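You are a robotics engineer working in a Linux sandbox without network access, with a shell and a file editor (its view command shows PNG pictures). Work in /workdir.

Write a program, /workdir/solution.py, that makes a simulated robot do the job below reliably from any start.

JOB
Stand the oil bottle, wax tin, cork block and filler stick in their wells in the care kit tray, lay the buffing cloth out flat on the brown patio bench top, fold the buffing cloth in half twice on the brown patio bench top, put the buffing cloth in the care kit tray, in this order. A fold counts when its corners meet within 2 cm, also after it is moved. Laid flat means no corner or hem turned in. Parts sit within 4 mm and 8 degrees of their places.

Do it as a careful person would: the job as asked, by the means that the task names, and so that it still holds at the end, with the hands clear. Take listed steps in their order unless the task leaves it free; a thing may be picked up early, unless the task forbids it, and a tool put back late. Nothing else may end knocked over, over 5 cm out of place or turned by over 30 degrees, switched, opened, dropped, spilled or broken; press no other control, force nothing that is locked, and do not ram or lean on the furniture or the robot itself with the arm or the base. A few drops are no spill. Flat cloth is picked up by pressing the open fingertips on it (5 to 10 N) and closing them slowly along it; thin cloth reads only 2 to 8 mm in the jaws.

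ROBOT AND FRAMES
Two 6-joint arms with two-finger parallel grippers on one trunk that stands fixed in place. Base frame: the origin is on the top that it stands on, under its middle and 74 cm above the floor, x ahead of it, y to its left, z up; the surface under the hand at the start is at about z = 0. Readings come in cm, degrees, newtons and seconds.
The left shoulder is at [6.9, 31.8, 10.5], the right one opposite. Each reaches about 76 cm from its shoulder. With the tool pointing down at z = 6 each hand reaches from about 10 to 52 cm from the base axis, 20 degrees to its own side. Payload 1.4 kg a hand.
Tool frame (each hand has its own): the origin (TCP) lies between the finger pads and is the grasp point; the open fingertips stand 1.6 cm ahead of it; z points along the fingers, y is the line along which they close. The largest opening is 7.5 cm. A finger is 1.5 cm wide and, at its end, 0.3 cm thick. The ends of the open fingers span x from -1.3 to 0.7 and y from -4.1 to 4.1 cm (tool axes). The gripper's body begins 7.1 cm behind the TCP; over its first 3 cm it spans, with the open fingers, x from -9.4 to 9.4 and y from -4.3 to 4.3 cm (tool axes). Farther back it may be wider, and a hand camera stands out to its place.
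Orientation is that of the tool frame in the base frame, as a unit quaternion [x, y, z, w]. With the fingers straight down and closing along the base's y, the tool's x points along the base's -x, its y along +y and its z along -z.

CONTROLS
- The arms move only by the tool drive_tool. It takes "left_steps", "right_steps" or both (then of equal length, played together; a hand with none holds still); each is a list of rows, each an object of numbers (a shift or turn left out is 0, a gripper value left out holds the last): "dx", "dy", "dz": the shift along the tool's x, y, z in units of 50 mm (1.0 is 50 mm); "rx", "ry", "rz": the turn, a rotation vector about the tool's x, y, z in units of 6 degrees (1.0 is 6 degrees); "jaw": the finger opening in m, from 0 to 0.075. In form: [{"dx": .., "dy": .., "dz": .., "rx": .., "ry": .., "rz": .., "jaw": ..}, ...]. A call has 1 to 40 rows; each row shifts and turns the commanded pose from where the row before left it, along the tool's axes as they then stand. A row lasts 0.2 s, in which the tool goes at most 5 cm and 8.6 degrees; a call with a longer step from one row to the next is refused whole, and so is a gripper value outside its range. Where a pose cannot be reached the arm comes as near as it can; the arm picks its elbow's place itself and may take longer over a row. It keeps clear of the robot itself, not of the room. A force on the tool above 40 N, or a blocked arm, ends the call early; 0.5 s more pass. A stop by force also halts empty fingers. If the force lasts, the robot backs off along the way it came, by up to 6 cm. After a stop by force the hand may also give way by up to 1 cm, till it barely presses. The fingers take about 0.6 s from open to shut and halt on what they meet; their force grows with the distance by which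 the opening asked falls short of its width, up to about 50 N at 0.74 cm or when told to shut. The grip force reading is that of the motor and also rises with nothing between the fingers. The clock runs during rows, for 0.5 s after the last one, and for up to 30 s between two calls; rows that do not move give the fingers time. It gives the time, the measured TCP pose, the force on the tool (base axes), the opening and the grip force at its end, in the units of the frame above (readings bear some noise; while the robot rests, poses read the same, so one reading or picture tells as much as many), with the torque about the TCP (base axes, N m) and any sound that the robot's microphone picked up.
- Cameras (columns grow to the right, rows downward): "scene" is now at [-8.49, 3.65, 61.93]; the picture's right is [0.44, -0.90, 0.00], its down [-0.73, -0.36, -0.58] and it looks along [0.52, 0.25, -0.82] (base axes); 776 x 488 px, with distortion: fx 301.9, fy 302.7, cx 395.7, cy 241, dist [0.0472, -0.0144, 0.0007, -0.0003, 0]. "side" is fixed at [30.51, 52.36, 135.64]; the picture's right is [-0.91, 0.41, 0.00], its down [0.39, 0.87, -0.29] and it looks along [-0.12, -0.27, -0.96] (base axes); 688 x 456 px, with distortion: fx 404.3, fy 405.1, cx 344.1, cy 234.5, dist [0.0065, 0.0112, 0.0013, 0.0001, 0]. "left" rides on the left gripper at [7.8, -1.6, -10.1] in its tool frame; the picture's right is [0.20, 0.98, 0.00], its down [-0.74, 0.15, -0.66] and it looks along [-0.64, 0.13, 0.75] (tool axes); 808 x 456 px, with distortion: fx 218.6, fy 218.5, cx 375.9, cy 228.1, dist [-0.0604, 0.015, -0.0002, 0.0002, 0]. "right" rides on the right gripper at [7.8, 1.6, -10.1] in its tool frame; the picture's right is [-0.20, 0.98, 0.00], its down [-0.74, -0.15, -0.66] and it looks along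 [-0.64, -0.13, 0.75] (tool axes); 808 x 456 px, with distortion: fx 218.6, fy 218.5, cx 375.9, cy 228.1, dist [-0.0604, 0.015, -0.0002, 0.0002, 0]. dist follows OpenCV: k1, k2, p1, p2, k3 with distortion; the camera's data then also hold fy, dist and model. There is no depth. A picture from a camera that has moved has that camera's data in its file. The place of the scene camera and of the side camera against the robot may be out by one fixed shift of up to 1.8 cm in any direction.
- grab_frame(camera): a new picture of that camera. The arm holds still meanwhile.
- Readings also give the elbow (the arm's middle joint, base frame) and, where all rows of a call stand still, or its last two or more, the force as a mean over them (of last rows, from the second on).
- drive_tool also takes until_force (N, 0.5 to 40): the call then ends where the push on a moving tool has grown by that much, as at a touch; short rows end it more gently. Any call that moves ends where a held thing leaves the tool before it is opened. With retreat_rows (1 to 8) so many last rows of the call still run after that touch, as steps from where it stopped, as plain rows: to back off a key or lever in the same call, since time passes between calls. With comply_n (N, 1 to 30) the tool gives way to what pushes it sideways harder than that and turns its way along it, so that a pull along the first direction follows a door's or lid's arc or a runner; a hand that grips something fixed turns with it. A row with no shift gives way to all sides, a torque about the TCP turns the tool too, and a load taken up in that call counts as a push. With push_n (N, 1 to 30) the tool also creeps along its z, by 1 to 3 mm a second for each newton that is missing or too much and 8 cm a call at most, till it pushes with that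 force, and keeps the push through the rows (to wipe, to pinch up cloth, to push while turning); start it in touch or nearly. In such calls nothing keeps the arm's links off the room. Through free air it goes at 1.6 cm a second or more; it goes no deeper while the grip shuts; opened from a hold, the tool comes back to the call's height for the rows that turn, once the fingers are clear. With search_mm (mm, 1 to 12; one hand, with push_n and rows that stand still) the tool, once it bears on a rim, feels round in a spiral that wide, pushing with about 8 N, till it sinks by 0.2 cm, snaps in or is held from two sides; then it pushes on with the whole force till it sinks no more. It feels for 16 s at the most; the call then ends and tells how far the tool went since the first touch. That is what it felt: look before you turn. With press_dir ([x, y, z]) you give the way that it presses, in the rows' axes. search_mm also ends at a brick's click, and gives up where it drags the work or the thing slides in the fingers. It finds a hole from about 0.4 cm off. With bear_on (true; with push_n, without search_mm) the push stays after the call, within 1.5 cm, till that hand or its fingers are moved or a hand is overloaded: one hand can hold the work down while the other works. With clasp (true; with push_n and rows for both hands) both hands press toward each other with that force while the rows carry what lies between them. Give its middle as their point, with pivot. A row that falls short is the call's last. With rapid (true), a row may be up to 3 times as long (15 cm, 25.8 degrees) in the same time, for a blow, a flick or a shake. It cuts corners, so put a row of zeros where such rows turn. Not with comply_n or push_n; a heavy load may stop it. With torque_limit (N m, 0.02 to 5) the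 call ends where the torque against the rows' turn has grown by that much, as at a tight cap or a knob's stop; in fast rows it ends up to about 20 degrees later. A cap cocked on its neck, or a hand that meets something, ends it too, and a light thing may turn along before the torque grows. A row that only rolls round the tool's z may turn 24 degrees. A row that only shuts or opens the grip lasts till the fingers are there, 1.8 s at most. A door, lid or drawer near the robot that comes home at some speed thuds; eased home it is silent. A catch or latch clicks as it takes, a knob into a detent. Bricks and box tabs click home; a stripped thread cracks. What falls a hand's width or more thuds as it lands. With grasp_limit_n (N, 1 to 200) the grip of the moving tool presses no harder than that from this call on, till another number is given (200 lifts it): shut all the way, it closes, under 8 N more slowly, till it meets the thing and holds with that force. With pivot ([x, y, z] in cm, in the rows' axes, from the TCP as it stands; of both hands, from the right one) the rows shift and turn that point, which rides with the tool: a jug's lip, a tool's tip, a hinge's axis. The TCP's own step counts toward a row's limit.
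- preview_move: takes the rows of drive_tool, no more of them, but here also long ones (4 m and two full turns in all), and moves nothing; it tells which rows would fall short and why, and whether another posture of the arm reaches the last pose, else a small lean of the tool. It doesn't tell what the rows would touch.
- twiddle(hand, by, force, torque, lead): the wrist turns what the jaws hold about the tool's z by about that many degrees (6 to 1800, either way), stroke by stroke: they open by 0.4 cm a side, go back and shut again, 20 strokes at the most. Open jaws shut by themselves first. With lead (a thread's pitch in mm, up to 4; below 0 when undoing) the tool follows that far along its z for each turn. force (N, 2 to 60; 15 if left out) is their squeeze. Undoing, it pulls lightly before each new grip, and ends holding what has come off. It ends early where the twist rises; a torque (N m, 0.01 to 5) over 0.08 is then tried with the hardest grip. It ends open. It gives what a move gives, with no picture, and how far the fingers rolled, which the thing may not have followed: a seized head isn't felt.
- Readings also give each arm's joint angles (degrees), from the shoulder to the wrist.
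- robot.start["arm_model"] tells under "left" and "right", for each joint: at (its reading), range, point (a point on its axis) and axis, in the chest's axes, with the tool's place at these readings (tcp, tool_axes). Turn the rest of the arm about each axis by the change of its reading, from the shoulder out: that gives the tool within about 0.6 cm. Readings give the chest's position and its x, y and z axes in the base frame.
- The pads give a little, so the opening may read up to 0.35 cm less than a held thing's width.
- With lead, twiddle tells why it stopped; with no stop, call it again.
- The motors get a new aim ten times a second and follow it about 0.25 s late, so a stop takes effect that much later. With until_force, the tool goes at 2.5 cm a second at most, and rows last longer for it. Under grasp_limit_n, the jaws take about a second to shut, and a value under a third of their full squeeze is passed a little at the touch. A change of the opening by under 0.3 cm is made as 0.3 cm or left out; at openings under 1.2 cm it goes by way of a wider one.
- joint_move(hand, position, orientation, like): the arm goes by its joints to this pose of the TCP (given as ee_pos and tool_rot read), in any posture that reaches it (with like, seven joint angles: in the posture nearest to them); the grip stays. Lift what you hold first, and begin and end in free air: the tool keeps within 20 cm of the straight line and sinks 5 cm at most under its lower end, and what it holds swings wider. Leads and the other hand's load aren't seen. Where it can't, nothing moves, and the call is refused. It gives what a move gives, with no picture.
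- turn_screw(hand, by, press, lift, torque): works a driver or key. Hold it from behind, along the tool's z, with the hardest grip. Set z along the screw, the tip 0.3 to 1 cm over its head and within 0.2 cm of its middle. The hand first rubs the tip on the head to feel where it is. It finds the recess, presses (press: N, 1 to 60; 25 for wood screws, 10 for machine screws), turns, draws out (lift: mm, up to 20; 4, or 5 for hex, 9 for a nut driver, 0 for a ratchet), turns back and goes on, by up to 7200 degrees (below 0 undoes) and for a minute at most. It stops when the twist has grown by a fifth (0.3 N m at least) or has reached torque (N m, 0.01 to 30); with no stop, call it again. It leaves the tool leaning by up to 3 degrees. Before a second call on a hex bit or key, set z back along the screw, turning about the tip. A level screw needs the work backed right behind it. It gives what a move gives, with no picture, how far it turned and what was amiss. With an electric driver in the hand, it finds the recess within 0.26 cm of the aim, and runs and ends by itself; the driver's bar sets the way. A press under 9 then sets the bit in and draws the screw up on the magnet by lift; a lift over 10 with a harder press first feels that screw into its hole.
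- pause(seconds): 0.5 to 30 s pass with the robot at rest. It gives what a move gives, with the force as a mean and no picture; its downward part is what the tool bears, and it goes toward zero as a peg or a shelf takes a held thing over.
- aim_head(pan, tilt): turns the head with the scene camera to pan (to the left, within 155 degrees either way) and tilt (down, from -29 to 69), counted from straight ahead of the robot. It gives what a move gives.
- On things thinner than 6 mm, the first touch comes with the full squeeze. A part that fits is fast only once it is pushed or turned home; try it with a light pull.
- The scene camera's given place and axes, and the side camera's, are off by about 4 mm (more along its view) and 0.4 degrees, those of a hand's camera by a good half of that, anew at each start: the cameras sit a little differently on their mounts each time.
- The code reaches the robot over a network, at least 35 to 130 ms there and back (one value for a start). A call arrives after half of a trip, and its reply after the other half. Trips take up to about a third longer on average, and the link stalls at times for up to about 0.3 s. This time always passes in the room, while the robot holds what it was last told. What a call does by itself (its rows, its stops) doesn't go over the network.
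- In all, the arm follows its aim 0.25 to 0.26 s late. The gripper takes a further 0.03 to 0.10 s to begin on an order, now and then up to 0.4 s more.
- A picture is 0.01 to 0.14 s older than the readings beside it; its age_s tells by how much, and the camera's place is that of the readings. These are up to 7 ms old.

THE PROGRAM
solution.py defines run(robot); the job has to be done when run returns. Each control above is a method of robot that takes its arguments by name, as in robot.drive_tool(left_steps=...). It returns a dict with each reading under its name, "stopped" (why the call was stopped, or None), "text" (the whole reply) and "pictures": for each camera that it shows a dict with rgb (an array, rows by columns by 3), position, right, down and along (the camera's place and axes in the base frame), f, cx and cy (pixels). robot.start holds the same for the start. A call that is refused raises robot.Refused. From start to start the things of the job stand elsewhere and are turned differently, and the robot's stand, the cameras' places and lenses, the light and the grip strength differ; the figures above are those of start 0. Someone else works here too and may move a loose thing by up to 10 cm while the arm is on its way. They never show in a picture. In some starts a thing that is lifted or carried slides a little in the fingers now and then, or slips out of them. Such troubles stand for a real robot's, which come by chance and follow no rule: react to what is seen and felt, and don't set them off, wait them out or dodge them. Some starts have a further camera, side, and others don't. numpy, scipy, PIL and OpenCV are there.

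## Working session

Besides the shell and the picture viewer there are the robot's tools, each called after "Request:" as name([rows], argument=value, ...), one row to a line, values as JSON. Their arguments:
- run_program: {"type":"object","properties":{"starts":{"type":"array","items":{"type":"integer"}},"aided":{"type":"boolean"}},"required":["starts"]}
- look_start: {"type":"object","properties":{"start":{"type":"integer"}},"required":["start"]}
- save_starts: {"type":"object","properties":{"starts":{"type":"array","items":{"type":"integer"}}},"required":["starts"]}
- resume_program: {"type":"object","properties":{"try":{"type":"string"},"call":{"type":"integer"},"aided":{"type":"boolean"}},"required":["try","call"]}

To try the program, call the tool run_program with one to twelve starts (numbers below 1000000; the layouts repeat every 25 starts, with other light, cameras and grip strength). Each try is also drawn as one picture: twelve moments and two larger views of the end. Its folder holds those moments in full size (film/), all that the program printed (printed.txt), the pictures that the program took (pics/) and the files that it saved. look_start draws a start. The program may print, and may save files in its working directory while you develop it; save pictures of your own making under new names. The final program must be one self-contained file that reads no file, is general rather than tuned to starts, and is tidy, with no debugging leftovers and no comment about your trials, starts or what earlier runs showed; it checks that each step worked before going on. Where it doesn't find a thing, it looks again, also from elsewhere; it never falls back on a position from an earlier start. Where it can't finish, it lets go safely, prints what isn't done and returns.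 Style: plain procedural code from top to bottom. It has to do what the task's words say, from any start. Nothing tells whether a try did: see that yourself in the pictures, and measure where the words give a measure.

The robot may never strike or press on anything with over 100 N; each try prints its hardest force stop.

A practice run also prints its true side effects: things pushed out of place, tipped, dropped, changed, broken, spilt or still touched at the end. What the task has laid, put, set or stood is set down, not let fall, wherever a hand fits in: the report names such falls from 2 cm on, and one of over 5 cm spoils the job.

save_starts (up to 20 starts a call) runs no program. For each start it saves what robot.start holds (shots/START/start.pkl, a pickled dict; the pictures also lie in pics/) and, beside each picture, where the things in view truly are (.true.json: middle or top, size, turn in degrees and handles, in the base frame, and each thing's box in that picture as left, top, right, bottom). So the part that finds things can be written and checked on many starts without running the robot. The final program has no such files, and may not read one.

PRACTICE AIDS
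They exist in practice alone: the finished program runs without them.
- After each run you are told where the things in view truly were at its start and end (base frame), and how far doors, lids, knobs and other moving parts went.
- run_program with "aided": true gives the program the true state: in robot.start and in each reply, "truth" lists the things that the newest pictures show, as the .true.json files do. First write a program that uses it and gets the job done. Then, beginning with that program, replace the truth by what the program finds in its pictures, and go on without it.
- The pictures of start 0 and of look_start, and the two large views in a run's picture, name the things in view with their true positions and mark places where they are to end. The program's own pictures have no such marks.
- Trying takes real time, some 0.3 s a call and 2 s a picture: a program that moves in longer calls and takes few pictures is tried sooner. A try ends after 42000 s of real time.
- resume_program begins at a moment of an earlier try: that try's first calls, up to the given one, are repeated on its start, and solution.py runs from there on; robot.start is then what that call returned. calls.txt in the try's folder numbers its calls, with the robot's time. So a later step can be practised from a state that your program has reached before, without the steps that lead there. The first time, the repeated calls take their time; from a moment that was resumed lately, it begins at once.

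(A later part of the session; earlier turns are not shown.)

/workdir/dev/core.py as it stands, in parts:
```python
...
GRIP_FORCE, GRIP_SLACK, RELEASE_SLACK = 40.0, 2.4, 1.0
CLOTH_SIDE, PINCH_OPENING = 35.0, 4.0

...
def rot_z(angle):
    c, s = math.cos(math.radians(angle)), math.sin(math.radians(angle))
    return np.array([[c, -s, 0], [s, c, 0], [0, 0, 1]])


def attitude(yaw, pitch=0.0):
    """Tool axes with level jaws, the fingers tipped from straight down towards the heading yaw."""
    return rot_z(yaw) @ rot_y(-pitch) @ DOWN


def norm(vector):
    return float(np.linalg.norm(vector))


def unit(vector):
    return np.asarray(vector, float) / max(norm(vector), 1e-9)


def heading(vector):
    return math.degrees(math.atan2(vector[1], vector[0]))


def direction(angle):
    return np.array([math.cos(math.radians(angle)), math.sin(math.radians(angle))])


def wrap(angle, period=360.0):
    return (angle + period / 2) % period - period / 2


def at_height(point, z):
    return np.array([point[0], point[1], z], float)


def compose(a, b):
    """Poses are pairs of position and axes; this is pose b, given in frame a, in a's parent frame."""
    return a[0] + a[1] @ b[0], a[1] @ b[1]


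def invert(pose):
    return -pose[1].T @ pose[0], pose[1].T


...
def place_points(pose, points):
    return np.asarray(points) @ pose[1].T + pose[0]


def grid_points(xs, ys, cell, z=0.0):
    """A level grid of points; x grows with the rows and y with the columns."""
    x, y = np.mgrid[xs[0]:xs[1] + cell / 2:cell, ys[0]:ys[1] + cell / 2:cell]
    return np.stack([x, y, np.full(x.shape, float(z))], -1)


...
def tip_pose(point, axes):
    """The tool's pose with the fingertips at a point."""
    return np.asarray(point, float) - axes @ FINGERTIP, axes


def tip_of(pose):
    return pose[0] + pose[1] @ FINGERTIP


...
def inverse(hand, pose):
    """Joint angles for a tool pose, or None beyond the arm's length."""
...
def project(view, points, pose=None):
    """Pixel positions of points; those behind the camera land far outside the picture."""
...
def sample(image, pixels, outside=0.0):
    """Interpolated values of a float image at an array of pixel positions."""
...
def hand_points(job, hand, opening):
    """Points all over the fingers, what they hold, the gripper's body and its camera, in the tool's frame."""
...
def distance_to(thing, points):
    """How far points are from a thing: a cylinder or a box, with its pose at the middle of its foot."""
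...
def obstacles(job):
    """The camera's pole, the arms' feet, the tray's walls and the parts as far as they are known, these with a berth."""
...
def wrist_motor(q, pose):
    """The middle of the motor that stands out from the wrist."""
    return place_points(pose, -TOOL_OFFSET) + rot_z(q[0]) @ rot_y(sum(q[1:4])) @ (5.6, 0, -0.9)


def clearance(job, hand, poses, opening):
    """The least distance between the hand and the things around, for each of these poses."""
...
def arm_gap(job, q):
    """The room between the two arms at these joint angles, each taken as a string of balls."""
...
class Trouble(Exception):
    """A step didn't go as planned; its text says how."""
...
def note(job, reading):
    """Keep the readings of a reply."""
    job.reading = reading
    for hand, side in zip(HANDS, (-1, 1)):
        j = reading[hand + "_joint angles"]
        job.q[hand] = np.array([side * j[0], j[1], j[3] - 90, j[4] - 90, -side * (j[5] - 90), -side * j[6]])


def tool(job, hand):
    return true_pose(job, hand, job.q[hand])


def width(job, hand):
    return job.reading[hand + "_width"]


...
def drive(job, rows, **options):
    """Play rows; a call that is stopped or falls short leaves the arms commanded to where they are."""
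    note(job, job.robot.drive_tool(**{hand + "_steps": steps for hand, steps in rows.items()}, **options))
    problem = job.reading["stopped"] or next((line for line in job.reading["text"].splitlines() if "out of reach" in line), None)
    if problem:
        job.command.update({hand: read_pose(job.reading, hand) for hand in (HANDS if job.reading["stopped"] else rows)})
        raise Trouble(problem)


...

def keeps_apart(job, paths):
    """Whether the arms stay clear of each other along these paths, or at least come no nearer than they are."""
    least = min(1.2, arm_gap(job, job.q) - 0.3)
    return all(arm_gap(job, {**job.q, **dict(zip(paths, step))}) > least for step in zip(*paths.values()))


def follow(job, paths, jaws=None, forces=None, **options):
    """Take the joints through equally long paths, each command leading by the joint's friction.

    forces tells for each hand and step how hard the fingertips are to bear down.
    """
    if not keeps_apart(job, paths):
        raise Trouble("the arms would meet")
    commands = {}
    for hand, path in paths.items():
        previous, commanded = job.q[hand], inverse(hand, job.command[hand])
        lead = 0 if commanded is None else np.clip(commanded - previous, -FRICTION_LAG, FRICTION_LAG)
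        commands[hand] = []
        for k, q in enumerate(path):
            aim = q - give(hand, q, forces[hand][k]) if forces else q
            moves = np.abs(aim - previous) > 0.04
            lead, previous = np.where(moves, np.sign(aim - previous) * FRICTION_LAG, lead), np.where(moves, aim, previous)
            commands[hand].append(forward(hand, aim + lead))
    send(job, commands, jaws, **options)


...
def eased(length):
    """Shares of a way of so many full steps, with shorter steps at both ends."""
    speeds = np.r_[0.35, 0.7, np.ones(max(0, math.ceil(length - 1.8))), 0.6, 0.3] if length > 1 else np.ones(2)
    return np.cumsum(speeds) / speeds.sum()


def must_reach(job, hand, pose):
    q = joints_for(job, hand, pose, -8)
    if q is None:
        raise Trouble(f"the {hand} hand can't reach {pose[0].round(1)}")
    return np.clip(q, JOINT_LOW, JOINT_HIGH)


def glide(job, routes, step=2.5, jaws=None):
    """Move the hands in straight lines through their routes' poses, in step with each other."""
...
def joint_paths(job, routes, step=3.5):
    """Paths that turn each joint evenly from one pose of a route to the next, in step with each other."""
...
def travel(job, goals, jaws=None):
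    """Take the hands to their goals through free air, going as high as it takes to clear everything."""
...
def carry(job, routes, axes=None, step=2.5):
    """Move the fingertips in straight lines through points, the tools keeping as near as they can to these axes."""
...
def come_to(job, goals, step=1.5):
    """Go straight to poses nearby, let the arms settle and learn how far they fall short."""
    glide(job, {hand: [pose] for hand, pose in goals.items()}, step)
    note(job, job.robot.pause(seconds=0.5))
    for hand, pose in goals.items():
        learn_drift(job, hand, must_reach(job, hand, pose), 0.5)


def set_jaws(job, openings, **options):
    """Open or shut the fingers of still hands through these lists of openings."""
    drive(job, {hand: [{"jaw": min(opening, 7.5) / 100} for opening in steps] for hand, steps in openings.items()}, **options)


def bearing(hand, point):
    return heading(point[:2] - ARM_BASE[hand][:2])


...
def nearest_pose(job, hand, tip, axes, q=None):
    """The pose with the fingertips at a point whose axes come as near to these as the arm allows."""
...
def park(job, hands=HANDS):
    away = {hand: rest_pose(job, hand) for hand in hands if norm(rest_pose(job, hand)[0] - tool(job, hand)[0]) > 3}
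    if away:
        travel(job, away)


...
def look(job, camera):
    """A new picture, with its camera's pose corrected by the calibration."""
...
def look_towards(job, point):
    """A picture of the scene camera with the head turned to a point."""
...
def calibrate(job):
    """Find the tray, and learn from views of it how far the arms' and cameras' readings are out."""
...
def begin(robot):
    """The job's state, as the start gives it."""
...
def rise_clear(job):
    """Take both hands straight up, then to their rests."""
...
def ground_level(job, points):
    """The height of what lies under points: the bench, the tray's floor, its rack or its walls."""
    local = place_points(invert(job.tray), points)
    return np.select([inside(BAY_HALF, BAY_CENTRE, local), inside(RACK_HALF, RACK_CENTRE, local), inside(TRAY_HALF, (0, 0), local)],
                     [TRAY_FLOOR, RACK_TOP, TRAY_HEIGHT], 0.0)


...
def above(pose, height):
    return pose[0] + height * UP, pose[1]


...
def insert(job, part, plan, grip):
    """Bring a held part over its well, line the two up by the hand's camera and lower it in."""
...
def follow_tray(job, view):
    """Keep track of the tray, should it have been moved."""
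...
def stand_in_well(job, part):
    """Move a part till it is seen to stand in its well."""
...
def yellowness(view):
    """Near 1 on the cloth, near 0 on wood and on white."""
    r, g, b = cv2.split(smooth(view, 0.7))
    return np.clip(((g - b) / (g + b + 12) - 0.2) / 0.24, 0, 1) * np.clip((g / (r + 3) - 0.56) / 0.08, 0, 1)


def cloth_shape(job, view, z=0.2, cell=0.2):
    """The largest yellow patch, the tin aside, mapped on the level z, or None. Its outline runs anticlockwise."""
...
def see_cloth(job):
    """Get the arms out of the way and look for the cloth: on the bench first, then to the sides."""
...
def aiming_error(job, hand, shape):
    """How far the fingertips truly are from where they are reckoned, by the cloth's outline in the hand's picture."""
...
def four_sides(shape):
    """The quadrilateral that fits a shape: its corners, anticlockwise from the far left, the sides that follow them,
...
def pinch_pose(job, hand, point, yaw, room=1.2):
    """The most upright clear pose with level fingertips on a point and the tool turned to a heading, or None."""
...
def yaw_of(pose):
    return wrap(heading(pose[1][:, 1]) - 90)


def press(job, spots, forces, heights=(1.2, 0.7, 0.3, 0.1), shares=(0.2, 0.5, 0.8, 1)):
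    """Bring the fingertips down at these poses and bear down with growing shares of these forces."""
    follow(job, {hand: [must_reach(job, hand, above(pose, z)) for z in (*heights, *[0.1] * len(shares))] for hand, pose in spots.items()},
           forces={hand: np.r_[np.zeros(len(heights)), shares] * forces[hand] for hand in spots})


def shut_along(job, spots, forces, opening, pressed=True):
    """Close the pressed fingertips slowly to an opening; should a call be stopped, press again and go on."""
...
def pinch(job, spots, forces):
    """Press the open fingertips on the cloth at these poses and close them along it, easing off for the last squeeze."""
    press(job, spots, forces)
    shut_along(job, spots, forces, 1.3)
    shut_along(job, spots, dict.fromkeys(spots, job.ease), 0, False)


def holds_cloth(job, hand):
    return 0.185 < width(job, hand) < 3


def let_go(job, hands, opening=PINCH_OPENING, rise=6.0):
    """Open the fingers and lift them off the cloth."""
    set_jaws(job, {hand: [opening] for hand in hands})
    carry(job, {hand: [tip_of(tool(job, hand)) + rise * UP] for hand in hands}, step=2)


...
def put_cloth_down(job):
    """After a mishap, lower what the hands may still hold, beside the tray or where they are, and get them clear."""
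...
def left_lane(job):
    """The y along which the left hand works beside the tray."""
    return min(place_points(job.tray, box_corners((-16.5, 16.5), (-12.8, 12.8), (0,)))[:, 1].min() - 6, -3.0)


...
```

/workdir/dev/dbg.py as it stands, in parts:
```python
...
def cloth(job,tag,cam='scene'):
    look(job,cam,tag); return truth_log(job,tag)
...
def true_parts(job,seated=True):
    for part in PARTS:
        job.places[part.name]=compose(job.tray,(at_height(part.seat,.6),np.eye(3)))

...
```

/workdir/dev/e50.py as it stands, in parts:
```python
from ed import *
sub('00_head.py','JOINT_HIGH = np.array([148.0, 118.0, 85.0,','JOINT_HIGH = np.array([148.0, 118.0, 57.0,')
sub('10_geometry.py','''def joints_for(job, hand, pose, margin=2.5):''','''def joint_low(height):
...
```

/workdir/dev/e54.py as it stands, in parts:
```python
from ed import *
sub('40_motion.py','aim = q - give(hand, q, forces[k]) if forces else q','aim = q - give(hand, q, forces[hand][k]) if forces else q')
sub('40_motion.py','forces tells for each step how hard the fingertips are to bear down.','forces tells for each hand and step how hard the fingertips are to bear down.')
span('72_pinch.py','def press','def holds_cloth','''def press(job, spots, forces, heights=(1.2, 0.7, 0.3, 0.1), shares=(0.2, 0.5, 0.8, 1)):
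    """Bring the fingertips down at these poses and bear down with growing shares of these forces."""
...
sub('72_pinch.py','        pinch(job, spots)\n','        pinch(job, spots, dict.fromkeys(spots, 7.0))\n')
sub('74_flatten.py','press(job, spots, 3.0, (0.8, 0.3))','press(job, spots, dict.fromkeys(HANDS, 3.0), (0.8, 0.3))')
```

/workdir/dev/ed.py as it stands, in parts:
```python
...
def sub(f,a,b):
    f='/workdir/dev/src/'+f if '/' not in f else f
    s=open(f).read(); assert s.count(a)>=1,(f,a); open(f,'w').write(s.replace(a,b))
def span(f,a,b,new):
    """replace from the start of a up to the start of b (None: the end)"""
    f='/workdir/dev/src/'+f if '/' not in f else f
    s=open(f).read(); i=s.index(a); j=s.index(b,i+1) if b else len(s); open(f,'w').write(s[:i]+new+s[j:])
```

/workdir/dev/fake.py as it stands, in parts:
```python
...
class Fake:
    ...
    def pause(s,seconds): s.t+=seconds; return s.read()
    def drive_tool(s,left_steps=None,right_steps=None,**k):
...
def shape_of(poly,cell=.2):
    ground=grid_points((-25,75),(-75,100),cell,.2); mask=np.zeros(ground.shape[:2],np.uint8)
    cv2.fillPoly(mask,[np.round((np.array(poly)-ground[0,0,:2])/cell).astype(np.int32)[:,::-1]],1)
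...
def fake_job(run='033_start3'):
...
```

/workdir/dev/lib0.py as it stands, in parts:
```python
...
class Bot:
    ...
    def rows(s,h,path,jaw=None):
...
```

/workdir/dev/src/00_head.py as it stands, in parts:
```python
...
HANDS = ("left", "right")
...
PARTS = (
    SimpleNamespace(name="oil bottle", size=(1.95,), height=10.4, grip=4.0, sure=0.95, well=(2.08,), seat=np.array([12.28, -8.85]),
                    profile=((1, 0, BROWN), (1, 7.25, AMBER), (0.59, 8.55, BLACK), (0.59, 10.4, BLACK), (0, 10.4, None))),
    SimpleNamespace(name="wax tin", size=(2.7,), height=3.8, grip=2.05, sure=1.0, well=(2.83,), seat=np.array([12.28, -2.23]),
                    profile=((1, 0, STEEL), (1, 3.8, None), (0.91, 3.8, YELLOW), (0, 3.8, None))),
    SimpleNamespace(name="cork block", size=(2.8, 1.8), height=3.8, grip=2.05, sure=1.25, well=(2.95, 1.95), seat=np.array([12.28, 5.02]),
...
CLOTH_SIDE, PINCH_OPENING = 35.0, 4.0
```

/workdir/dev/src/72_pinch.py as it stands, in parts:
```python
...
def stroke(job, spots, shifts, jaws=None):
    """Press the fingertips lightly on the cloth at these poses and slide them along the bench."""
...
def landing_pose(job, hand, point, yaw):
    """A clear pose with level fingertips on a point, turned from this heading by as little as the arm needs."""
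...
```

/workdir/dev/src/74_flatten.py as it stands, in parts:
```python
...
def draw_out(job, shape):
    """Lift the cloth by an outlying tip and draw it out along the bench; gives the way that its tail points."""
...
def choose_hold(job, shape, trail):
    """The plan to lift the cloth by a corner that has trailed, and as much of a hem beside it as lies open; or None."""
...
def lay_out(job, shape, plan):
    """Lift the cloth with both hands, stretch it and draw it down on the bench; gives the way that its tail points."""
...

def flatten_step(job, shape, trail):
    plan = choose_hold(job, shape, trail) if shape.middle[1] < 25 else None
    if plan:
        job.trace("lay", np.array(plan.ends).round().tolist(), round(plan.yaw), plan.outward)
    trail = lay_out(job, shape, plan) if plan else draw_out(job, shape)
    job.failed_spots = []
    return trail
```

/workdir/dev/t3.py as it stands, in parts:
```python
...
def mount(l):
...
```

View /workdir/dev/m1.png

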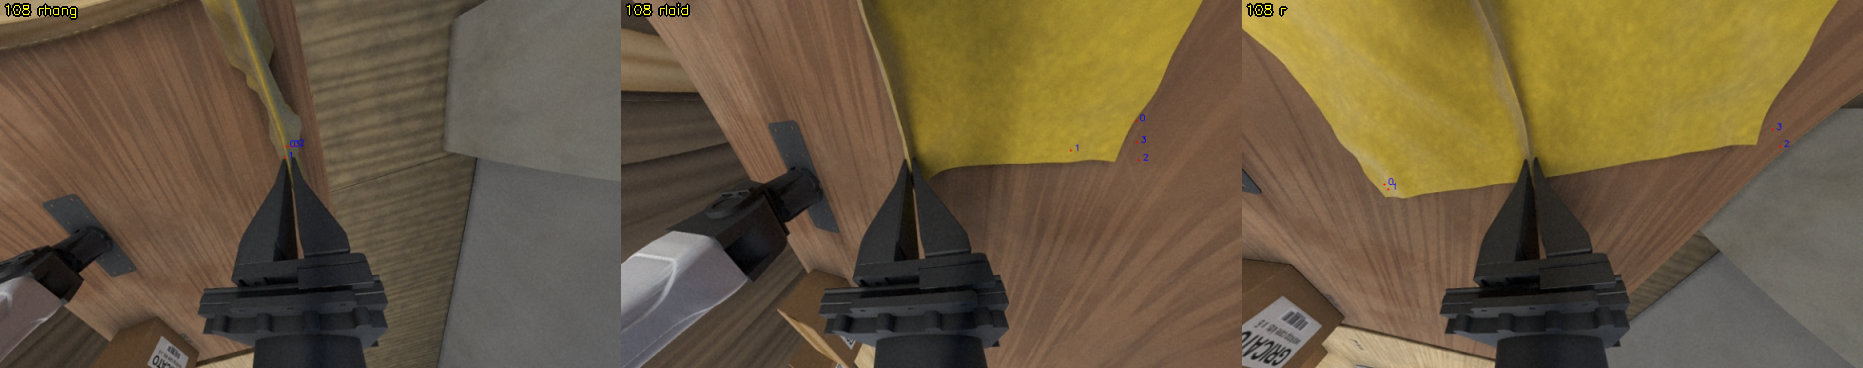

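```bash
cd /workdir/dev; grep choice ../runs/08[789]*/log.txt; cat ed.py; cat > src/76_fold.py <<'E'
# --------------------------------------------------------------------------- folding and stowing the cloth


def facing_side(shape, angle):
    """The middle of a four-sided shape's side that faces most nearly a heading, that of the side opposite, and
    the heading which the first one faces."""
    corners = four_sides(shape).corners
    middles = (corners + np.roll(corners, -1, 0)) / 2
    side = np.argmax([unit(middles[k] - middles[k - 2]) @ direction(angle) for k in range(4)])
    return middles[side], middles[side - 2], heading(middles[side] - middles[side - 2])


def hem_balance(job, hand, line):
    """How much further the cloth reaches to the left of a pinched line than to its right, by the hand's camera."""
    view, tip = look(job, hand), tip_of(tool(job, hand))
    band = grid_points((-2, 5) if hand == "left" else (-5, 2), (-23, 23), 0.15)
    yellow = sample(yellowness(view), project(view, place_points((at_height(tip, 0.2), rot_z(line)), band))) > 0.5
    reach = band[0, yellow.sum(0) > 10, 1]
    job.trace("  balance", hand, *((reach.min().round(1), reach.max().round(1)) if len(reach) else ()))
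    return reach.max() + reach.min() if len(reach) else 0.0


def raise_ridge(job, spots, line, force, thickness):
    """Pinch up the cloth on a line till each hand holds that thickness, with as much cloth on one side as on the other."""
    spots, hands = dict(spots), list(spots)
    for _ in range(4):
        trying = {hand: spots[hand] for hand in hands}
        come_to(job, {hand: above(pose, 1.6) for hand, pose in trying.items()})
        pinch(job, trying, dict.fromkeys(hands, force))
        for hand, pose in trying.items():
            if width(job, hand) > thickness:
                balance = hem_balance(job, hand, line)
                if abs(balance) < 2.2:
                    hands.remove(hand)
                else:
                    spots[hand] = pose[0] + at_height(1.8 * np.sign(balance) * direction(line + 90), 0), pose[1]
        if not hands:
            return spots
        press(job, {hand: trying[hand] for hand in hands}, dict.fromkeys(hands, 4.0), (), (0.6, 1))
        set_jaws(job, dict.fromkeys(hands, np.linspace(1.3, RIDGE_OPENING + 0.4, 8)))
        glide(job, {hand: [above(trying[hand], 1.6)] for hand in hands})
    raise Trouble("the fingers don't get hold of the cloth's middle")


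def hover(job, shape, spots):
    """Take the open hands over poses on the cloth; gives these as corrected by what their cameras see."""
    travel(job, {hand: above(pose, 4) for hand, pose in spots.items()}, dict.fromkeys(spots, RIDGE_OPENING))
    note(job, job.robot.pause(seconds=0.5))
    return {hand: (pose[0] - aiming_error(job, hand, shape), pose[1]) for hand, pose in spots.items()}


def drape(job, spots, line, lane, lean):
    """Lift the cloth by the line between two pinches till its halves hang together, and draw it down towards the robot."""
    first, apart = tip_of(spots["left"])[:2], norm((tip_of(spots["left"]) - tip_of(spots["right"]))[:2])

    def move(stops):
        routes = {hand: [] for hand in HANDS}
        for (point, z, share), hand in itertools.product(stops, HANDS):
            angle = line + share * (-89 - line)
            tip = at_height(point + (hand == "right") * (apart + 0.3 + 0.7 * share) * direction(angle), z)
            axes = rot(at_height(share * lean * direction(angle), 0)) @ rot_z(angle - line) @ spots[hand][1]
            routes[hand].append(nearest_pose(job, hand, tip, axes, job.q[hand]))
        follow(job, joint_paths(job, routes, 2), apart=-1.5)

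    start = np.array([52.0, lane])
    move([(first + way * (start - first), z, share) for way, z, share in (
        (0, 4, 0), (0, 7, 0), (0, 11, 0.2), (0.1, 15, 0.5), (0.3, 19, 0.8), (0.7, 19, 1), (1, 19.5, 1), (1, 17.5, 1))])
    note(job, job.robot.pause(seconds=1))
    job.hook("hang")
    move([(start - (way, 0), z, 1) for way, z in ((2, 15.6), (8, 15), (15, 13), (21, 10), (25, 5.5))])
    set_jaws(job, dict.fromkeys(HANDS, [PINCH_OPENING]))
    carry(job, {hand: [tip_of(tool(job, hand)) + (0, side, 5), tip_of(tool(job, hand)) + (3, 4 * side, 9)]
                for hand, side in zip(HANDS, (1, -1))}, step=2)


def see_fold(job, length, breadth):
    """Look at the folded cloth, which has to be a rectangle of about that size."""
    shape = see_cloth(job)
    job.hook("fold", shape)
    quad = four_sides(shape)
    if np.abs(np.sort(quad.sides) - (breadth, breadth, length, length)).max() > 1.9 or quad.gaps.max() > 2.5:
        raise Trouble("the fold has come out askew")
    return shape


def fold_once(job, shape):
    """Fold the flat cloth by the middles of its side hems; the fold ends up towards the robot."""
    left, right, angle = facing_side(shape, 90)
    line = angle - 180
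    spots = {"left": pinch_pose(job, "left", left + 1.6 * direction(line), line),
             "right": pinch_pose(job, "right", right - 1.6 * direction(line), angle)}
    if not all(spots.values()):
        raise Trouble("the cloth is out of reach")
    drape(job, raise_ridge(job, hover(job, shape, spots), line, 7.0, 0.185), line, left_lane(job), 30)
    return see_fold(job, CLOTH_SIDE, CLOTH_SIDE / 2)


def slide(job, start, goal, turn, touches, opening, force):
    """Press fingertips on the cloth at these offsets from a point, and slide that to a goal with a turn.

    The hands draw apart a little on the way, which keeps the cloth taut.
    """
    def pose(hand, yaw, pitch, share, z=0.1):
        point = start + share * (goal - start) + rot_z(share * turn)[:2, :2] @ touches[hand] * (1 + 0.12 * share ** 0.7)
        axes = attitude(yaw + (share - 0.5) * turn)
        return nearest_pose(job, hand, at_height(point, z), rot(-pitch * rot_z(bearing(hand, point))[:, 1]) @ axes)

    def options(hand):
        for offset, pitch in itertools.product(range(-60, 61, 30), (0, 20)):
            yaw = bearing(hand, tip_of(pose(hand, 0, 0, 0.5))) + offset
            poses = [pose(hand, yaw, pitch, share) for share in (0, 0.5, 1)]
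            twist = max(abs(wrap(yaw_of(p) - yaw - share * turn)) for p, share in zip(poses, (-0.5, 0, 0.5)))
            merit = min(3, clearance(job, hand, poses, opening + 1).min()) - twist / 8 - pitch / 60 - abs(offset) / 600
            yield SimpleNamespace(hand=hand, merit=merit, stance=(hand, yaw, pitch), joints=[must_reach(job, hand, p) for p in poses])

    def merit(choice):
        return sum(option.merit for option in choice) + min(
            4, *(arm_gap(job, {**job.q, **{option.hand: option.joints[k] for option in choice}}) for k in range(3)))

    stances = {option.hand: option.stance for option in max(itertools.product(*map(options, touches)), key=merit)}
    shares = eased(max(3, norm(goal - start) + 0.22 * abs(turn)) / 1.5 + 1)
    travel(job, {hand: pose(*stance, 0, 3.5) for hand, stance in stances.items()}, dict.fromkeys(stances, opening))
    press(job, {hand: pose(*stance, 0) for hand, stance in stances.items()}, dict.fromkeys(stances, force))
    follow(job, {hand: [must_reach(job, hand, pose(*stance, share)) for share in shares] for hand, stance in stances.items()},
           forces=dict.fromkeys(stances, [force] * len(shares)))
    carry(job, {hand: [tip_of(tool(job, hand)) + 6 * UP] for hand in stances}, step=2)


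def fold_again(job, shape):
    """Turn the halved cloth till both hands can get at its middle, and fold it there.

    The left hand lifts the first fold a little, which raises a ridge through both layers for the right hand.
    """
    fold, hems, angle = facing_side(shape, 180)
    for _ in range(3):
        if abs(wrap(angle - 115)) < 7:
            break
        slide(job, (fold + hems) / 2, np.array([37.0, -21.0]), 1.05 * wrap(115 - angle),
              {hand: 3 * direction(angle) + 12 * direction(angle + side) for hand, side in zip(HANDS, (-90, 90))}, 0, 5.0)
        shape = see_fold(job, CLOTH_SIDE, CLOTH_SIDE / 2)
        fold, hems, angle = facing_side(shape, 125)
    line = wrap(angle - 180)
    # The finger on the side that ends up underneath bears harder, so that the layers don't slip there.
    spots = hover(job, shape, {
        "left": tip_pose(at_height(fold + 1.1 * direction(line), 0), attitude(line, 30)),
        "right": tip_pose(at_height(hems - 1.9 * direction(line), 0), rot(at_height(-5 * direction(line), 0)) @ attitude(line, -12))})
    spots.update(raise_ridge(job, {"left": spots["left"]}, line, 10.0, 0.3))
    come_to(job, {"left": above(spots["left"], 2.5)})
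    spots.update(raise_ridge(job, {"right": spots["right"]}, line, 11.0, 0.33))
    job.hook("shut")
    drape(job, spots, line, -13.0, 40)
    return see_fold(job, CLOTH_SIDE / 2, CLOTH_SIDE / 2)


def fold_cloth(job):
    """Lay the cloth flat and fold it twice; a fold that goes wrong is begun again from the flat cloth."""
    for _ in range(4):
        shape = lay_flat(job)
        try:
            return fold_again(job, fold_once(job, shape))
        except Trouble as trouble:
            job.trace("TROUBLE", trouble)
            problem = trouble
            put_cloth_down(job)
    raise Trouble(problem)


def pinch_fold(job, hand, point, angle):
    """Pinch a fold that faces a heading: one finger stays put on the cloth while the other scoops the fold up."""
    def pose(opening, z=0.1):
        tip = point - (3.2 - opening / 2) * direction(angle)
        return nearest_pose(job, hand, at_height(tip, z + ground_level(job, at_height(tip, 0))), attitude(angle - 90))

    travel(job, {hand: pose(RIDGE_OPENING, 4)}, {hand: RIDGE_OPENING})
    come_to(job, {hand: pose(RIDGE_OPENING, 1.6)})
    press(job, {hand: pose(RIDGE_OPENING, 0)}, {hand: 7.0})
    for _ in range(6):
        openings = np.linspace(width(job, hand), 1.3, 2 + int(max(0, width(job, hand) - 1.3) / 0.45))[1:]
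        try:
            follow(job, {hand: [must_reach(job, hand, pose(opening)) for opening in openings]}, {hand: openings}, {hand: [7.0] * len(openings)})
            break
        except Trouble:
            pass
    shut_along(job, {hand: pose(0.6, 0)}, {hand: 5.0}, 0, False)
    if not holds_cloth(job, hand):
        raise Trouble("the fingers don't get hold of the folded cloth")


def stow(job, shape):
    """Turn the folded cloth's last fold towards the tray, and draw it by that fold over the wall into the bay."""
    angle, problem = 180.0, "it doesn't stay in the bay"
    for _ in range(8):
        try:
            if shape is None:
                park(job)
                view = look_towards(job, job.tray[0] - (0, 10, 0))
                follow_tray(job, view)
                shape = cloth_shape(job, view, 1.0) or see_cloth(job)
                job.hook("stow", shape)
            bay = compose(job.tray, (at_height(BAY_CENTRE, 0), np.eye(3)))
            if np.all(np.abs(place_points(invert(bay), np.c_[shape.outline, np.zeros(len(shape.outline))])[:, :2]) < np.add(BAY_HALF, 0.3)):
                return
            fold, hems, angle = facing_side(shape, angle)
            x, y, _ = place_points(invert(bay), at_height(fold, 0))
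            wall, shape = -TRAY_HALF[1], None
            turn = wrap(heading(bay[1][:, 1]) - angle)
            if y < wall and (abs(turn) > 15 or abs(x) > 4 or y > wall - 2.5):
                slide(job, (fold + hems) / 2, place_points(bay, (0, wall - 13, 0))[:2], 1.12 * turn, {"right": np.zeros(2)}, 7.5, 6.0)
                angle += turn
                continue
            pinch_fold(job, "left", fold, angle)
            route = [(x, y - 2, 3.5)] + [(0, along, 7) for along in (wall - 1, wall + 8, 5) if along > y] + [(0, 8, 3)]
            carry(job, {"left": place_points(bay, route)}, {"left": bay[1] @ DOWN}, 2)
            let_go(job, ["left"], 3.5)
        except Trouble as trouble:
            job.trace("TROUBLE", trouble)
            problem, shape = trouble, None
            let_go(job, [hand for hand in HANDS if tip_of(tool(job, hand))[2] < 10] or ["left"], 3.5)
    raise Trouble(problem)
E
python3 - <<'E'
import sys; sys.path.insert(0,'/workdir/dev')
from ed import *
sub('00_head','CLOTH_SIDE, PINCH_OPENING = 35.0, 4.0','CLOTH_SIDE, PINCH_OPENING, RIDGE_OPENING = 35.0, 4.0, 4.4')
sub('72_pinch','dict.fromkeys(spots, job.ease)','dict.fromkeys(spots, 4.0)')
sub('40_motion','''def keeps_apart(job, paths):
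    """Whether the arms stay clear of each other along these paths, or at least come no nearer than they are."""
    least = min(1.2, arm_gap(job, job.q) - 0.3)''','''def keeps_apart(job, paths, apart=1.2):
    """Whether the arms stay that far apart along these paths, or at least come no nearer than they are."""
    least = min(apart, arm_gap(job, job.q) - 0.3)''')
sub('40_motion','def follow(job, paths, jaws=None, forces=None, **options):','def follow(job, paths, jaws=None, forces=None, apart=1.2, **options):')
sub('40_motion','if not keeps_apart(job, paths):\n        raise','if not keeps_apart(job, paths, apart):\n        raise')
sub('40_motion','''    note(job, job.robot.drive_tool(**{hand + "_steps": steps for hand, steps in rows.items()}, **options))
''','''    try:
        note(job, job.robot.drive_tool(**{hand + "_steps": steps for hand, steps in rows.items()}, **options))
    except job.robot.Refused as refusal:
        raise Trouble(refusal)
''')
E
cat fake.py | head -70
```

```text
../runs/087_start108/log.txt:  choice 9.9 [ 2.9 41.7  0. ] [3.  4.4 0. ]
../runs/088_start108/log.txt:  choice 9.9 [ 2.9 -1.2  0. ] [ 3.  -2.8  0. ]
../runs/089_start108/log.txt:  choice 9.9 [ 2.9 45.   0. ] [ 3.  61.8  0. ]
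"""edit helpers"""
def sub(f,a,b):
    f='/workdir/dev/src/'+f if '/' not in f else f
    s=open(f).read(); assert s.count(a)>=1,(f,a); open(f,'w').write(s.replace(a,b))
def span(f,a,b,new):
    """replace from the start of a up to the start of b (None: the end)"""
    f='/workdir/dev/src/'+f if '/' not in f else f
    s=open(f).read(); i=s.index(a); j=s.index(b,i+1) if b else len(s); open(f,'w').write(s[:i]+new+s[j:])
"""kinematic stand-in for the robot"""
from dbg import *
class Fake:
    def __init__(s,job):
        s.cmd={h:forward(h,job.q[h]) for h in HANDS}; s.q={h:job.q[h].copy() for h in HANDS}; s.w={h:4. for h in HANDS}; s.t=0; s.calls=0; s.rows=[]; s.pics=[SimpleNamespace(cam='scene')]; s.job=job; s.worst={}
        job.command=dict(s.cmd); job.robot=s; note(job,s.read())
    def read(s):
        r={'text':'','time':s.t,'stopped':None,'head pan, tilt':np.zeros(2)}
        for h,side in zip(HANDS,(-1,1)):
            q=s.q[h]; r[h+'_joint angles']=[side*q[0],q[1],0,q[2]+90,q[3]+90,90-side*q[4],-side*q[5]]; r[h+'_width']=s.w[h]; r[h+'_force']=[0,0,0]
            r[h+'_ee_pos']=forward(h,q)[0]; r[h+'_tool_rot']=Rotation.from_matrix(forward(h,q)[1]).as_quat()
        return r
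    def pause(s,seconds): s.t+=seconds; return s.read()
    def drive_tool(s,left_steps=None,right_steps=None,**k):
        n=len(left_steps or right_steps); s.calls+=1; s.t+=.5+.2*n; rows=[]
        for i in range(n):
            for h,st in zip(HANDS,(left_steps,right_steps)):
                if st:
                    w=st[i]; s.cmd[h]=compose(s.cmd[h],(5*np.array([w.get(k,0) for k in('dx','dy','dz')]),rot(6*np.array([w.get(k,0) for k in('rx','ry','rz')]))))
                    if 'jaw' in w: s.w[h]=max(.24,100*w['jaw'])
            for h in HANDS:
                c=inverse(h,s.cmd[h])
                if c is None: print('BEYOND',h,s.cmd[h][0])
                else: s.q[h]=c-np.clip(c-s.q[h],-FRICTION_LAG,FRICTION_LAG)
            q=s.q; P={h:true_pose(s.job,h,q[h]) for h in HANDS}
            rows.append(np.r_[tip_of(P['left']),tip_of(P['right']),arm_gap(s.job,q),[clearance(s.job,h,[P[h]],s.w[h])[0] for h in HANDS],[math.degrees(math.acos(min(1,-P[h][1][2,2]))) for h in HANDS]])
        s.rows.append(np.array(rows)); return s.read()
def shape_of(poly,cell=.2):
    ground=grid_points((-25,75),(-75,100),cell,.2); mask=np.zeros(ground.shape[:2],np.uint8)
    cv2.fillPoly(mask,[np.round((np.array(poly)-ground[0,0,:2])/cell).astype(np.int32)[:,::-1]],1)
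    contour=cv2.findContours(mask,cv2.RETR_EXTERNAL,cv2.CHAIN_APPROX_NONE)[0][0]; points=ground[mask>0][:,:2]
    return SimpleNamespace(outline=ground[contour[:,0,1],contour[:,0,0],:2],points=points,middle=points.mean(0),cover=len(points)*(cell/35)**2,cell=cell,origin=ground[0,0,:2],level=.2,depth=cv2.distanceTransform(mask,cv2.DIST_L2,5)*cell)
def fake_job(run='033_start3'):
    job=pickle.load(open(f'/workdir/runs/{run}/job_parts.pkl','rb')); job.failed_spots=[]; job.trace=print; job.hook=lambda *a:None; Fake(job); return job
core.stretch=lambda job:hands_apart(job)
core.aiming_error=lambda *a:np.zeros(3)
import dbg; dbg.log=printTraceback (most recent call last):
  File "<stdin>", line 3, in <module>
  File "/workdir/dev/ed.py", line 4, in sub
    s=open(f).read(); assert s.count(a)>=1,(f,a); open(f,'w').write(s.replace(a,b))
      ~~~~^^^
FileNotFoundError: [Errno 2] No such file or directory: '/workdir/dev/src/00_head'
```

```bash
cd /workdir/dev; python3 - <<'E'
import sys; sys.path.insert(0,'/workdir/dev')
from ed import *
sub('00_head.py','CLOTH_SIDE, PINCH_OPENING = 35.0, 4.0','CLOTH_SIDE, PINCH_OPENING, RIDGE_OPENING = 35.0, 4.0, 4.4')
sub('72_pinch.py','dict.fromkeys(spots, job.ease)','dict.fromkeys(spots, 4.0)')
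sub('40_motion.py','''def keeps_apart(job, paths):
    """Whether the arms stay clear of each other along these paths, or at least come no nearer than they are."""
    least = min(1.2, arm_gap(job, job.q) - 0.3)''','''def keeps_apart(job, paths, apart=1.2):
    """Whether the arms stay that far apart along these paths, or at least come no nearer than they are."""
    least = min(apart, arm_gap(job, job.q) - 0.3)''')
sub('40_motion.py','def follow(job, paths, jaws=None, forces=None, **options):','def follow(job, paths, jaws=None, forces=None, apart=1.2, **options):')
sub('40_motion.py','if not keeps_apart(job, paths):\n        raise','if not keeps_apart(job, paths, apart):\n        raise')
sub('40_motion.py','''    note(job, job.robot.drive_tool(**{hand + "_steps": steps for hand, steps in rows.items()}, **options))
''','''    try:
        note(job, job.robot.drive_tool(**{hand + "_steps": steps for hand, steps in rows.items()}, **options))
    except job.robot.Refused as refusal:
        raise Trouble(refusal)
''')
span('74_flatten.py','def flatten_step',None,'''def smooth_out(job, quad):
    """Stroke the cloth outward at opposite corners, along one diagonal and then along the other."""
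    for corners in (quad.corners[[1, 3]], quad.corners[[0, 2]]):
        shifts = {hand: 3.0 * unit(corner - corners.mean(0)) for hand, corner in zip(HANDS, corners)}
        spots = {hand: landing_pose(job, hand, corner - 1.7 * shifts[hand], bearing(hand, corner)) for hand, corner in zip(HANDS, corners)}
        travel(job, {hand: above(pose, 3.5) for hand, pose in spots.items()}, dict.fromkeys(HANDS, 0))
        press(job, spots, dict.fromkeys(HANDS, 3.0))
        stroke(job, spots, shifts)


def lay_flat(job):
    """Lift and lay the cloth, each time by corners that trailed the time before, till it is seen to lie flat."""
    trail, smoothed = np.zeros(2), False
    for _ in range(30):
        try:
            shape = see_cloth(job)
            job.hook("flat", shape)
            quad = four_sides(shape) if shape.cover > 0.82 else None
            if quad and quad.gaps.max() < 1.6 and abs(wrap(heading(quad.corners[0] - quad.corners[1]))) < 15:
                if shape.cover > 0.92 and quad.sides.min() > 33.3:
                    return shape
                if not smoothed:
                    smoothed = True
                    smooth_out(job, quad)
                    continue
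            plan = choose_hold(job, shape, trail) if shape.middle[1] < 25 else None
            if plan:
                job.trace("lay", np.array(plan.ends).round().tolist(), round(plan.yaw), plan.outward)
            trail, smoothed = lay_out(job, shape, plan) if plan else draw_out(job, shape), False
            job.failed_spots = []
        except Trouble as trouble:
            job.trace("TROUBLE", trouble)
            put_cloth_down(job)
    raise Trouble("the cloth doesn't come to lie flat")
''')
sub('76_fold.py','''                view = look_towards(job, job.tray[0] - (0, 10, 0))
''','''                view = look_towards(job, job.tray[0] - (0, 10, 0))
                view.hidden = cv2.dilate(yellowness(view), np.ones((7, 7))) > 0.5
''')
E
cat > src/90_run.py <<'E'
# --------------------------------------------------------------------------- the job


def run(robot):
    job = begin(robot)
    undone = [f"stand the {part.name} in its well" for part in PARTS] + ["lay out and fold the cloth", "put the cloth in the tray"]
    try:
        rise_clear(job)
        calibrate(job)
        for part in PARTS:
            stand_in_well(job, part)
            undone.pop(0)
        shape = fold_cloth(job)
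        undone.pop(0)
        stow(job, shape)
        undone.pop(0)
        park(job)
    except Trouble as trouble:
        print(f"Stopped: {trouble}. Not done: {'; '.join(undone)}.")
E
python3 build.py; cat > t69.py <<'E'
from fake import *
import traceback
def rect(c,a,l,b): return [np.array(c)+sx*b/2*direction(a)+sy*l/2*direction(a+90) for sx,sy in ((1,1),(-1,1),(-1,-1),(1,-1))]
for tray in ((27.5,12),(32.5,12),(32.5,22)):
    job=fake_job(); job.robot.Refused=KeyError; job.tray=(np.array([*tray,0.]),np.eye(3)); true_parts(job); job.trace=lambda *a:None; dbg.log=lambda *a:None
    lane=left_lane(job); print('TRAY',tray,lane); f=job.robot
    S=[shape_of(rect((34,lane-15.5),0,35,17.5)),shape_of(rect((37,-21),-65,35,17.5)),shape_of(rect((33,-19),0,17.5,17.5)),shape_of(rect((tray[0]-4,tray[1]-25.8),5,17.5,17.5)),shape_of(rect((tray[0]-4,tray[1]),0,17.5,17.5))]
    def see(job): park(job); return S.pop(0)
    core.see_cloth=see; core.hem_balance=lambda *a:0; core.width=lambda job,h:max(.4,job.reading[h+'_width']); core.look_towards=lambda *a:SimpleNamespace(rgb=np.zeros((9,9,3),np.uint8)); core.follow_tray=lambda *a:0; core.cloth_shape=lambda *a:S.pop(0)
    def rep(n):
        R=np.concatenate(f.rows); print(' ',n,'calls',len(f.rows),'t',round(f.t),'gap',R[:,6].min().round(1),'clear',R[:,7:9].min(0).round(1),'tilt',R[:,9:].max(0).round()); f.rows.clear()
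    try:
        flat=shape_of(rect((35,lane-15.5),3,35,35)); park(job); smooth_out(job,four_sides(flat)); rep('smooth'); park(job)
        s=core.fold_once(job,flat); rep('fold1'); s=core.fold_again(job,s); rep('fold2'); job.trace=print; core.stow(job,s); rep('stow')
    except Exception: print(traceback.format_exc()[-700:])
E
time python3 t69.py
```

```text
TRAY (27.5, 12) -6.800000000000001
  smooth calls 8 t 21 gap 3.8 clear [0.4 1.8] tilt [32. 29.]
  fold1 calls 12 t 61 gap 12.2 clear [2.2 1.9] tilt [46. 30.]
  fold2 calls 22 t 126 gap 4.1 clear [-0.9  1. ] tilt [52. 37.]
  stow calls 15 t 170 gap 16.8 clear [0.9 3.7] tilt [30. 30.]
TRAY (32.5, 12) -6.800000000000001
  smooth calls 8 t 21 gap 3.8 clear [1.1 1.8] tilt [32. 29.]
  fold1 calls 12 t 60 gap 12.2 clear [1.7 1.9] tilt [46. 30.]
  fold2 calls 22 t 126 gap 3.6 clear [-0.9  1. ] tilt [52. 37.]
  stow calls 15 t 169 gap 18.9 clear [0.9 3.7] tilt [30. 30.]
TRAY (32.5, 22) -3.0
  smooth calls 8 t 20 gap 6.5 clear [2.5 0.9] tilt [30. 29.]
  fold1 calls 12 t 59 gap 9.7 clear [2.5 1.1] tilt [43. 30.]
  fold2 calls 22 t 125 gap 4.6 clear [-0.9  1. ] tilt [52. 37.]
  stow calls 15 t 168 gap 27.9 clear [1.1 3.3] tilt [30. 30.]
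real	0m11.629s
user	0m11.503s
sys	0m0.110s
```

```bash
cd /workdir/dev; sed -i "s/'tilt',R\[:,9:\].max(0).round())/'tilt',R[:,9:].max(0).round(),R[R[:,7].argmin(),:3],R[R[:,8].argmin(),3:6])/" t69.py; python3 t69.py | head -5; python3 - <<'E'
import sys; sys.path.insert(0,'/workdir/dev')
from fake import *
job=fake_job(); job.tray=(np.array([27.5,12,0.]),np.eye(3)); true_parts(job)
for lean in (40,30):
  for x,z in ((27,5.5),(29,5.5),(31,10)):
    p=nearest_pose(job,'left',np.array([x,-13,z]),rot(lean*at_height(direction(-89),0))@attitude(-89,30))
    pts=place_points(p,hand_points(job,'left',4)); q=inverse('left',p)
    print(lean,x,z,clearance(job,'left',[p],4),[round(distance_to(t,pts).min(),1) for t in obstacles(job)],min(distance_to(t,wrist_motor(q,p)[None])[0] for t in obstacles(job)).round(1),place_points(p,job.mount['left'][0]))
E
```

```text
TRAY (27.5, 12) -6.800000000000001
  smooth calls 8 t 21 gap 3.8 clear [0.4 1.8] tilt [32. 29.] [48.41 -5.73 -1.7 ] [ 19.8  -39.12  -0.17]
  fold1 calls 12 t 61 gap 12.2 clear [2.2 1.9] tilt [46. 30.] [33.4  -5.85 -2.19] [ 19.81 -39.14   6.03]
  fold2 calls 22 t 126 gap 4.1 clear [-0.9  1. ] tilt [52. 37.] [ 31.34 -10.34  -4.86] [ 40.23 -28.65  -2.63]
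  stow calls 15 t 170 gap 16.8 clear [0.9 3.7] tilt [30. 30.] [22.89 -5.41 -1.72] [ 32.43 -18.81  -0.86]
40 27 5.5 [2.75] [np.float64(10.4), np.float64(8.6), np.float64(26.0), np.float64(10.6), np.float64(9.4), np.float64(12.3), np.float64(18.9), np.float64(2.7), np.float64(23.0), np.float64(13.5), np.float64(15.7), np.float64(19.6), np.float64(25.4)] 15.9 [21.44 -0.6   9.21]
40 29 5.5 [2.75] [np.float64(12.4), np.float64(10.4), np.float64(27.0), np.float64(11.9), np.float64(10.8), np.float64(10.5), np.float64(17.4), np.float64(2.7), np.float64(23.0), np.float64(11.6), np.float64(14.0), np.float64(18.4), np.float64(24.2)] 17.1 [23.44 -0.6   9.21]
40 31 10 [7.24] [np.float64(14.3), np.float64(14.1), np.float64(28.0), np.float64(13.3), np.float64(15.3), np.float64(11.9), np.float64(17.5), np.float64(7.2), np.float64(24.4), np.float64(9.7), np.float64(14.5), np.float64(18.8), np.float64(23.9)] 20.3 [25.44 -0.6  13.71]
30 27 5.5 [3.63] [np.float64(12.6), np.float64(11.6), np.float64(26.3), np.float64(11.4), np.float64(10.7), np.float64(12.0), np.float64(18.6), np.float64(3.6), np.float64(23.3), np.float64(13.0), np.float64(15.3), np.float64(19.3), np.float64(24.9)] 17.9 [22.16 -0.59 10.08]
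30 29 5.5 [3.63] [np.float64(14.6), np.float64(13.3), np.float64(27.3), np.float64(12.8), np.float64(12.4), np.float64(10.2), np.float64(17.0), np.float64(3.6), np.float64(23.3), np.float64(11.0), np.float64(13.7), np.float64(18.1), np.float64(23.7)] 19.3 [24.16 -0.59 10.08]
30 31 10 [8.12] [np.float64(16.5), np.float64(16.7), np.float64(28.3), np.float64(14.3), np.float64(16.4), np.float64(11.9), np.float64(17.2), np.float64(8.1), np.float64(24.9), np.float64(9.3), np.float64(14.4), np.float64(18.7), np.float64(23.7)] 22.7 [26.16 -0.59 14.58]
```

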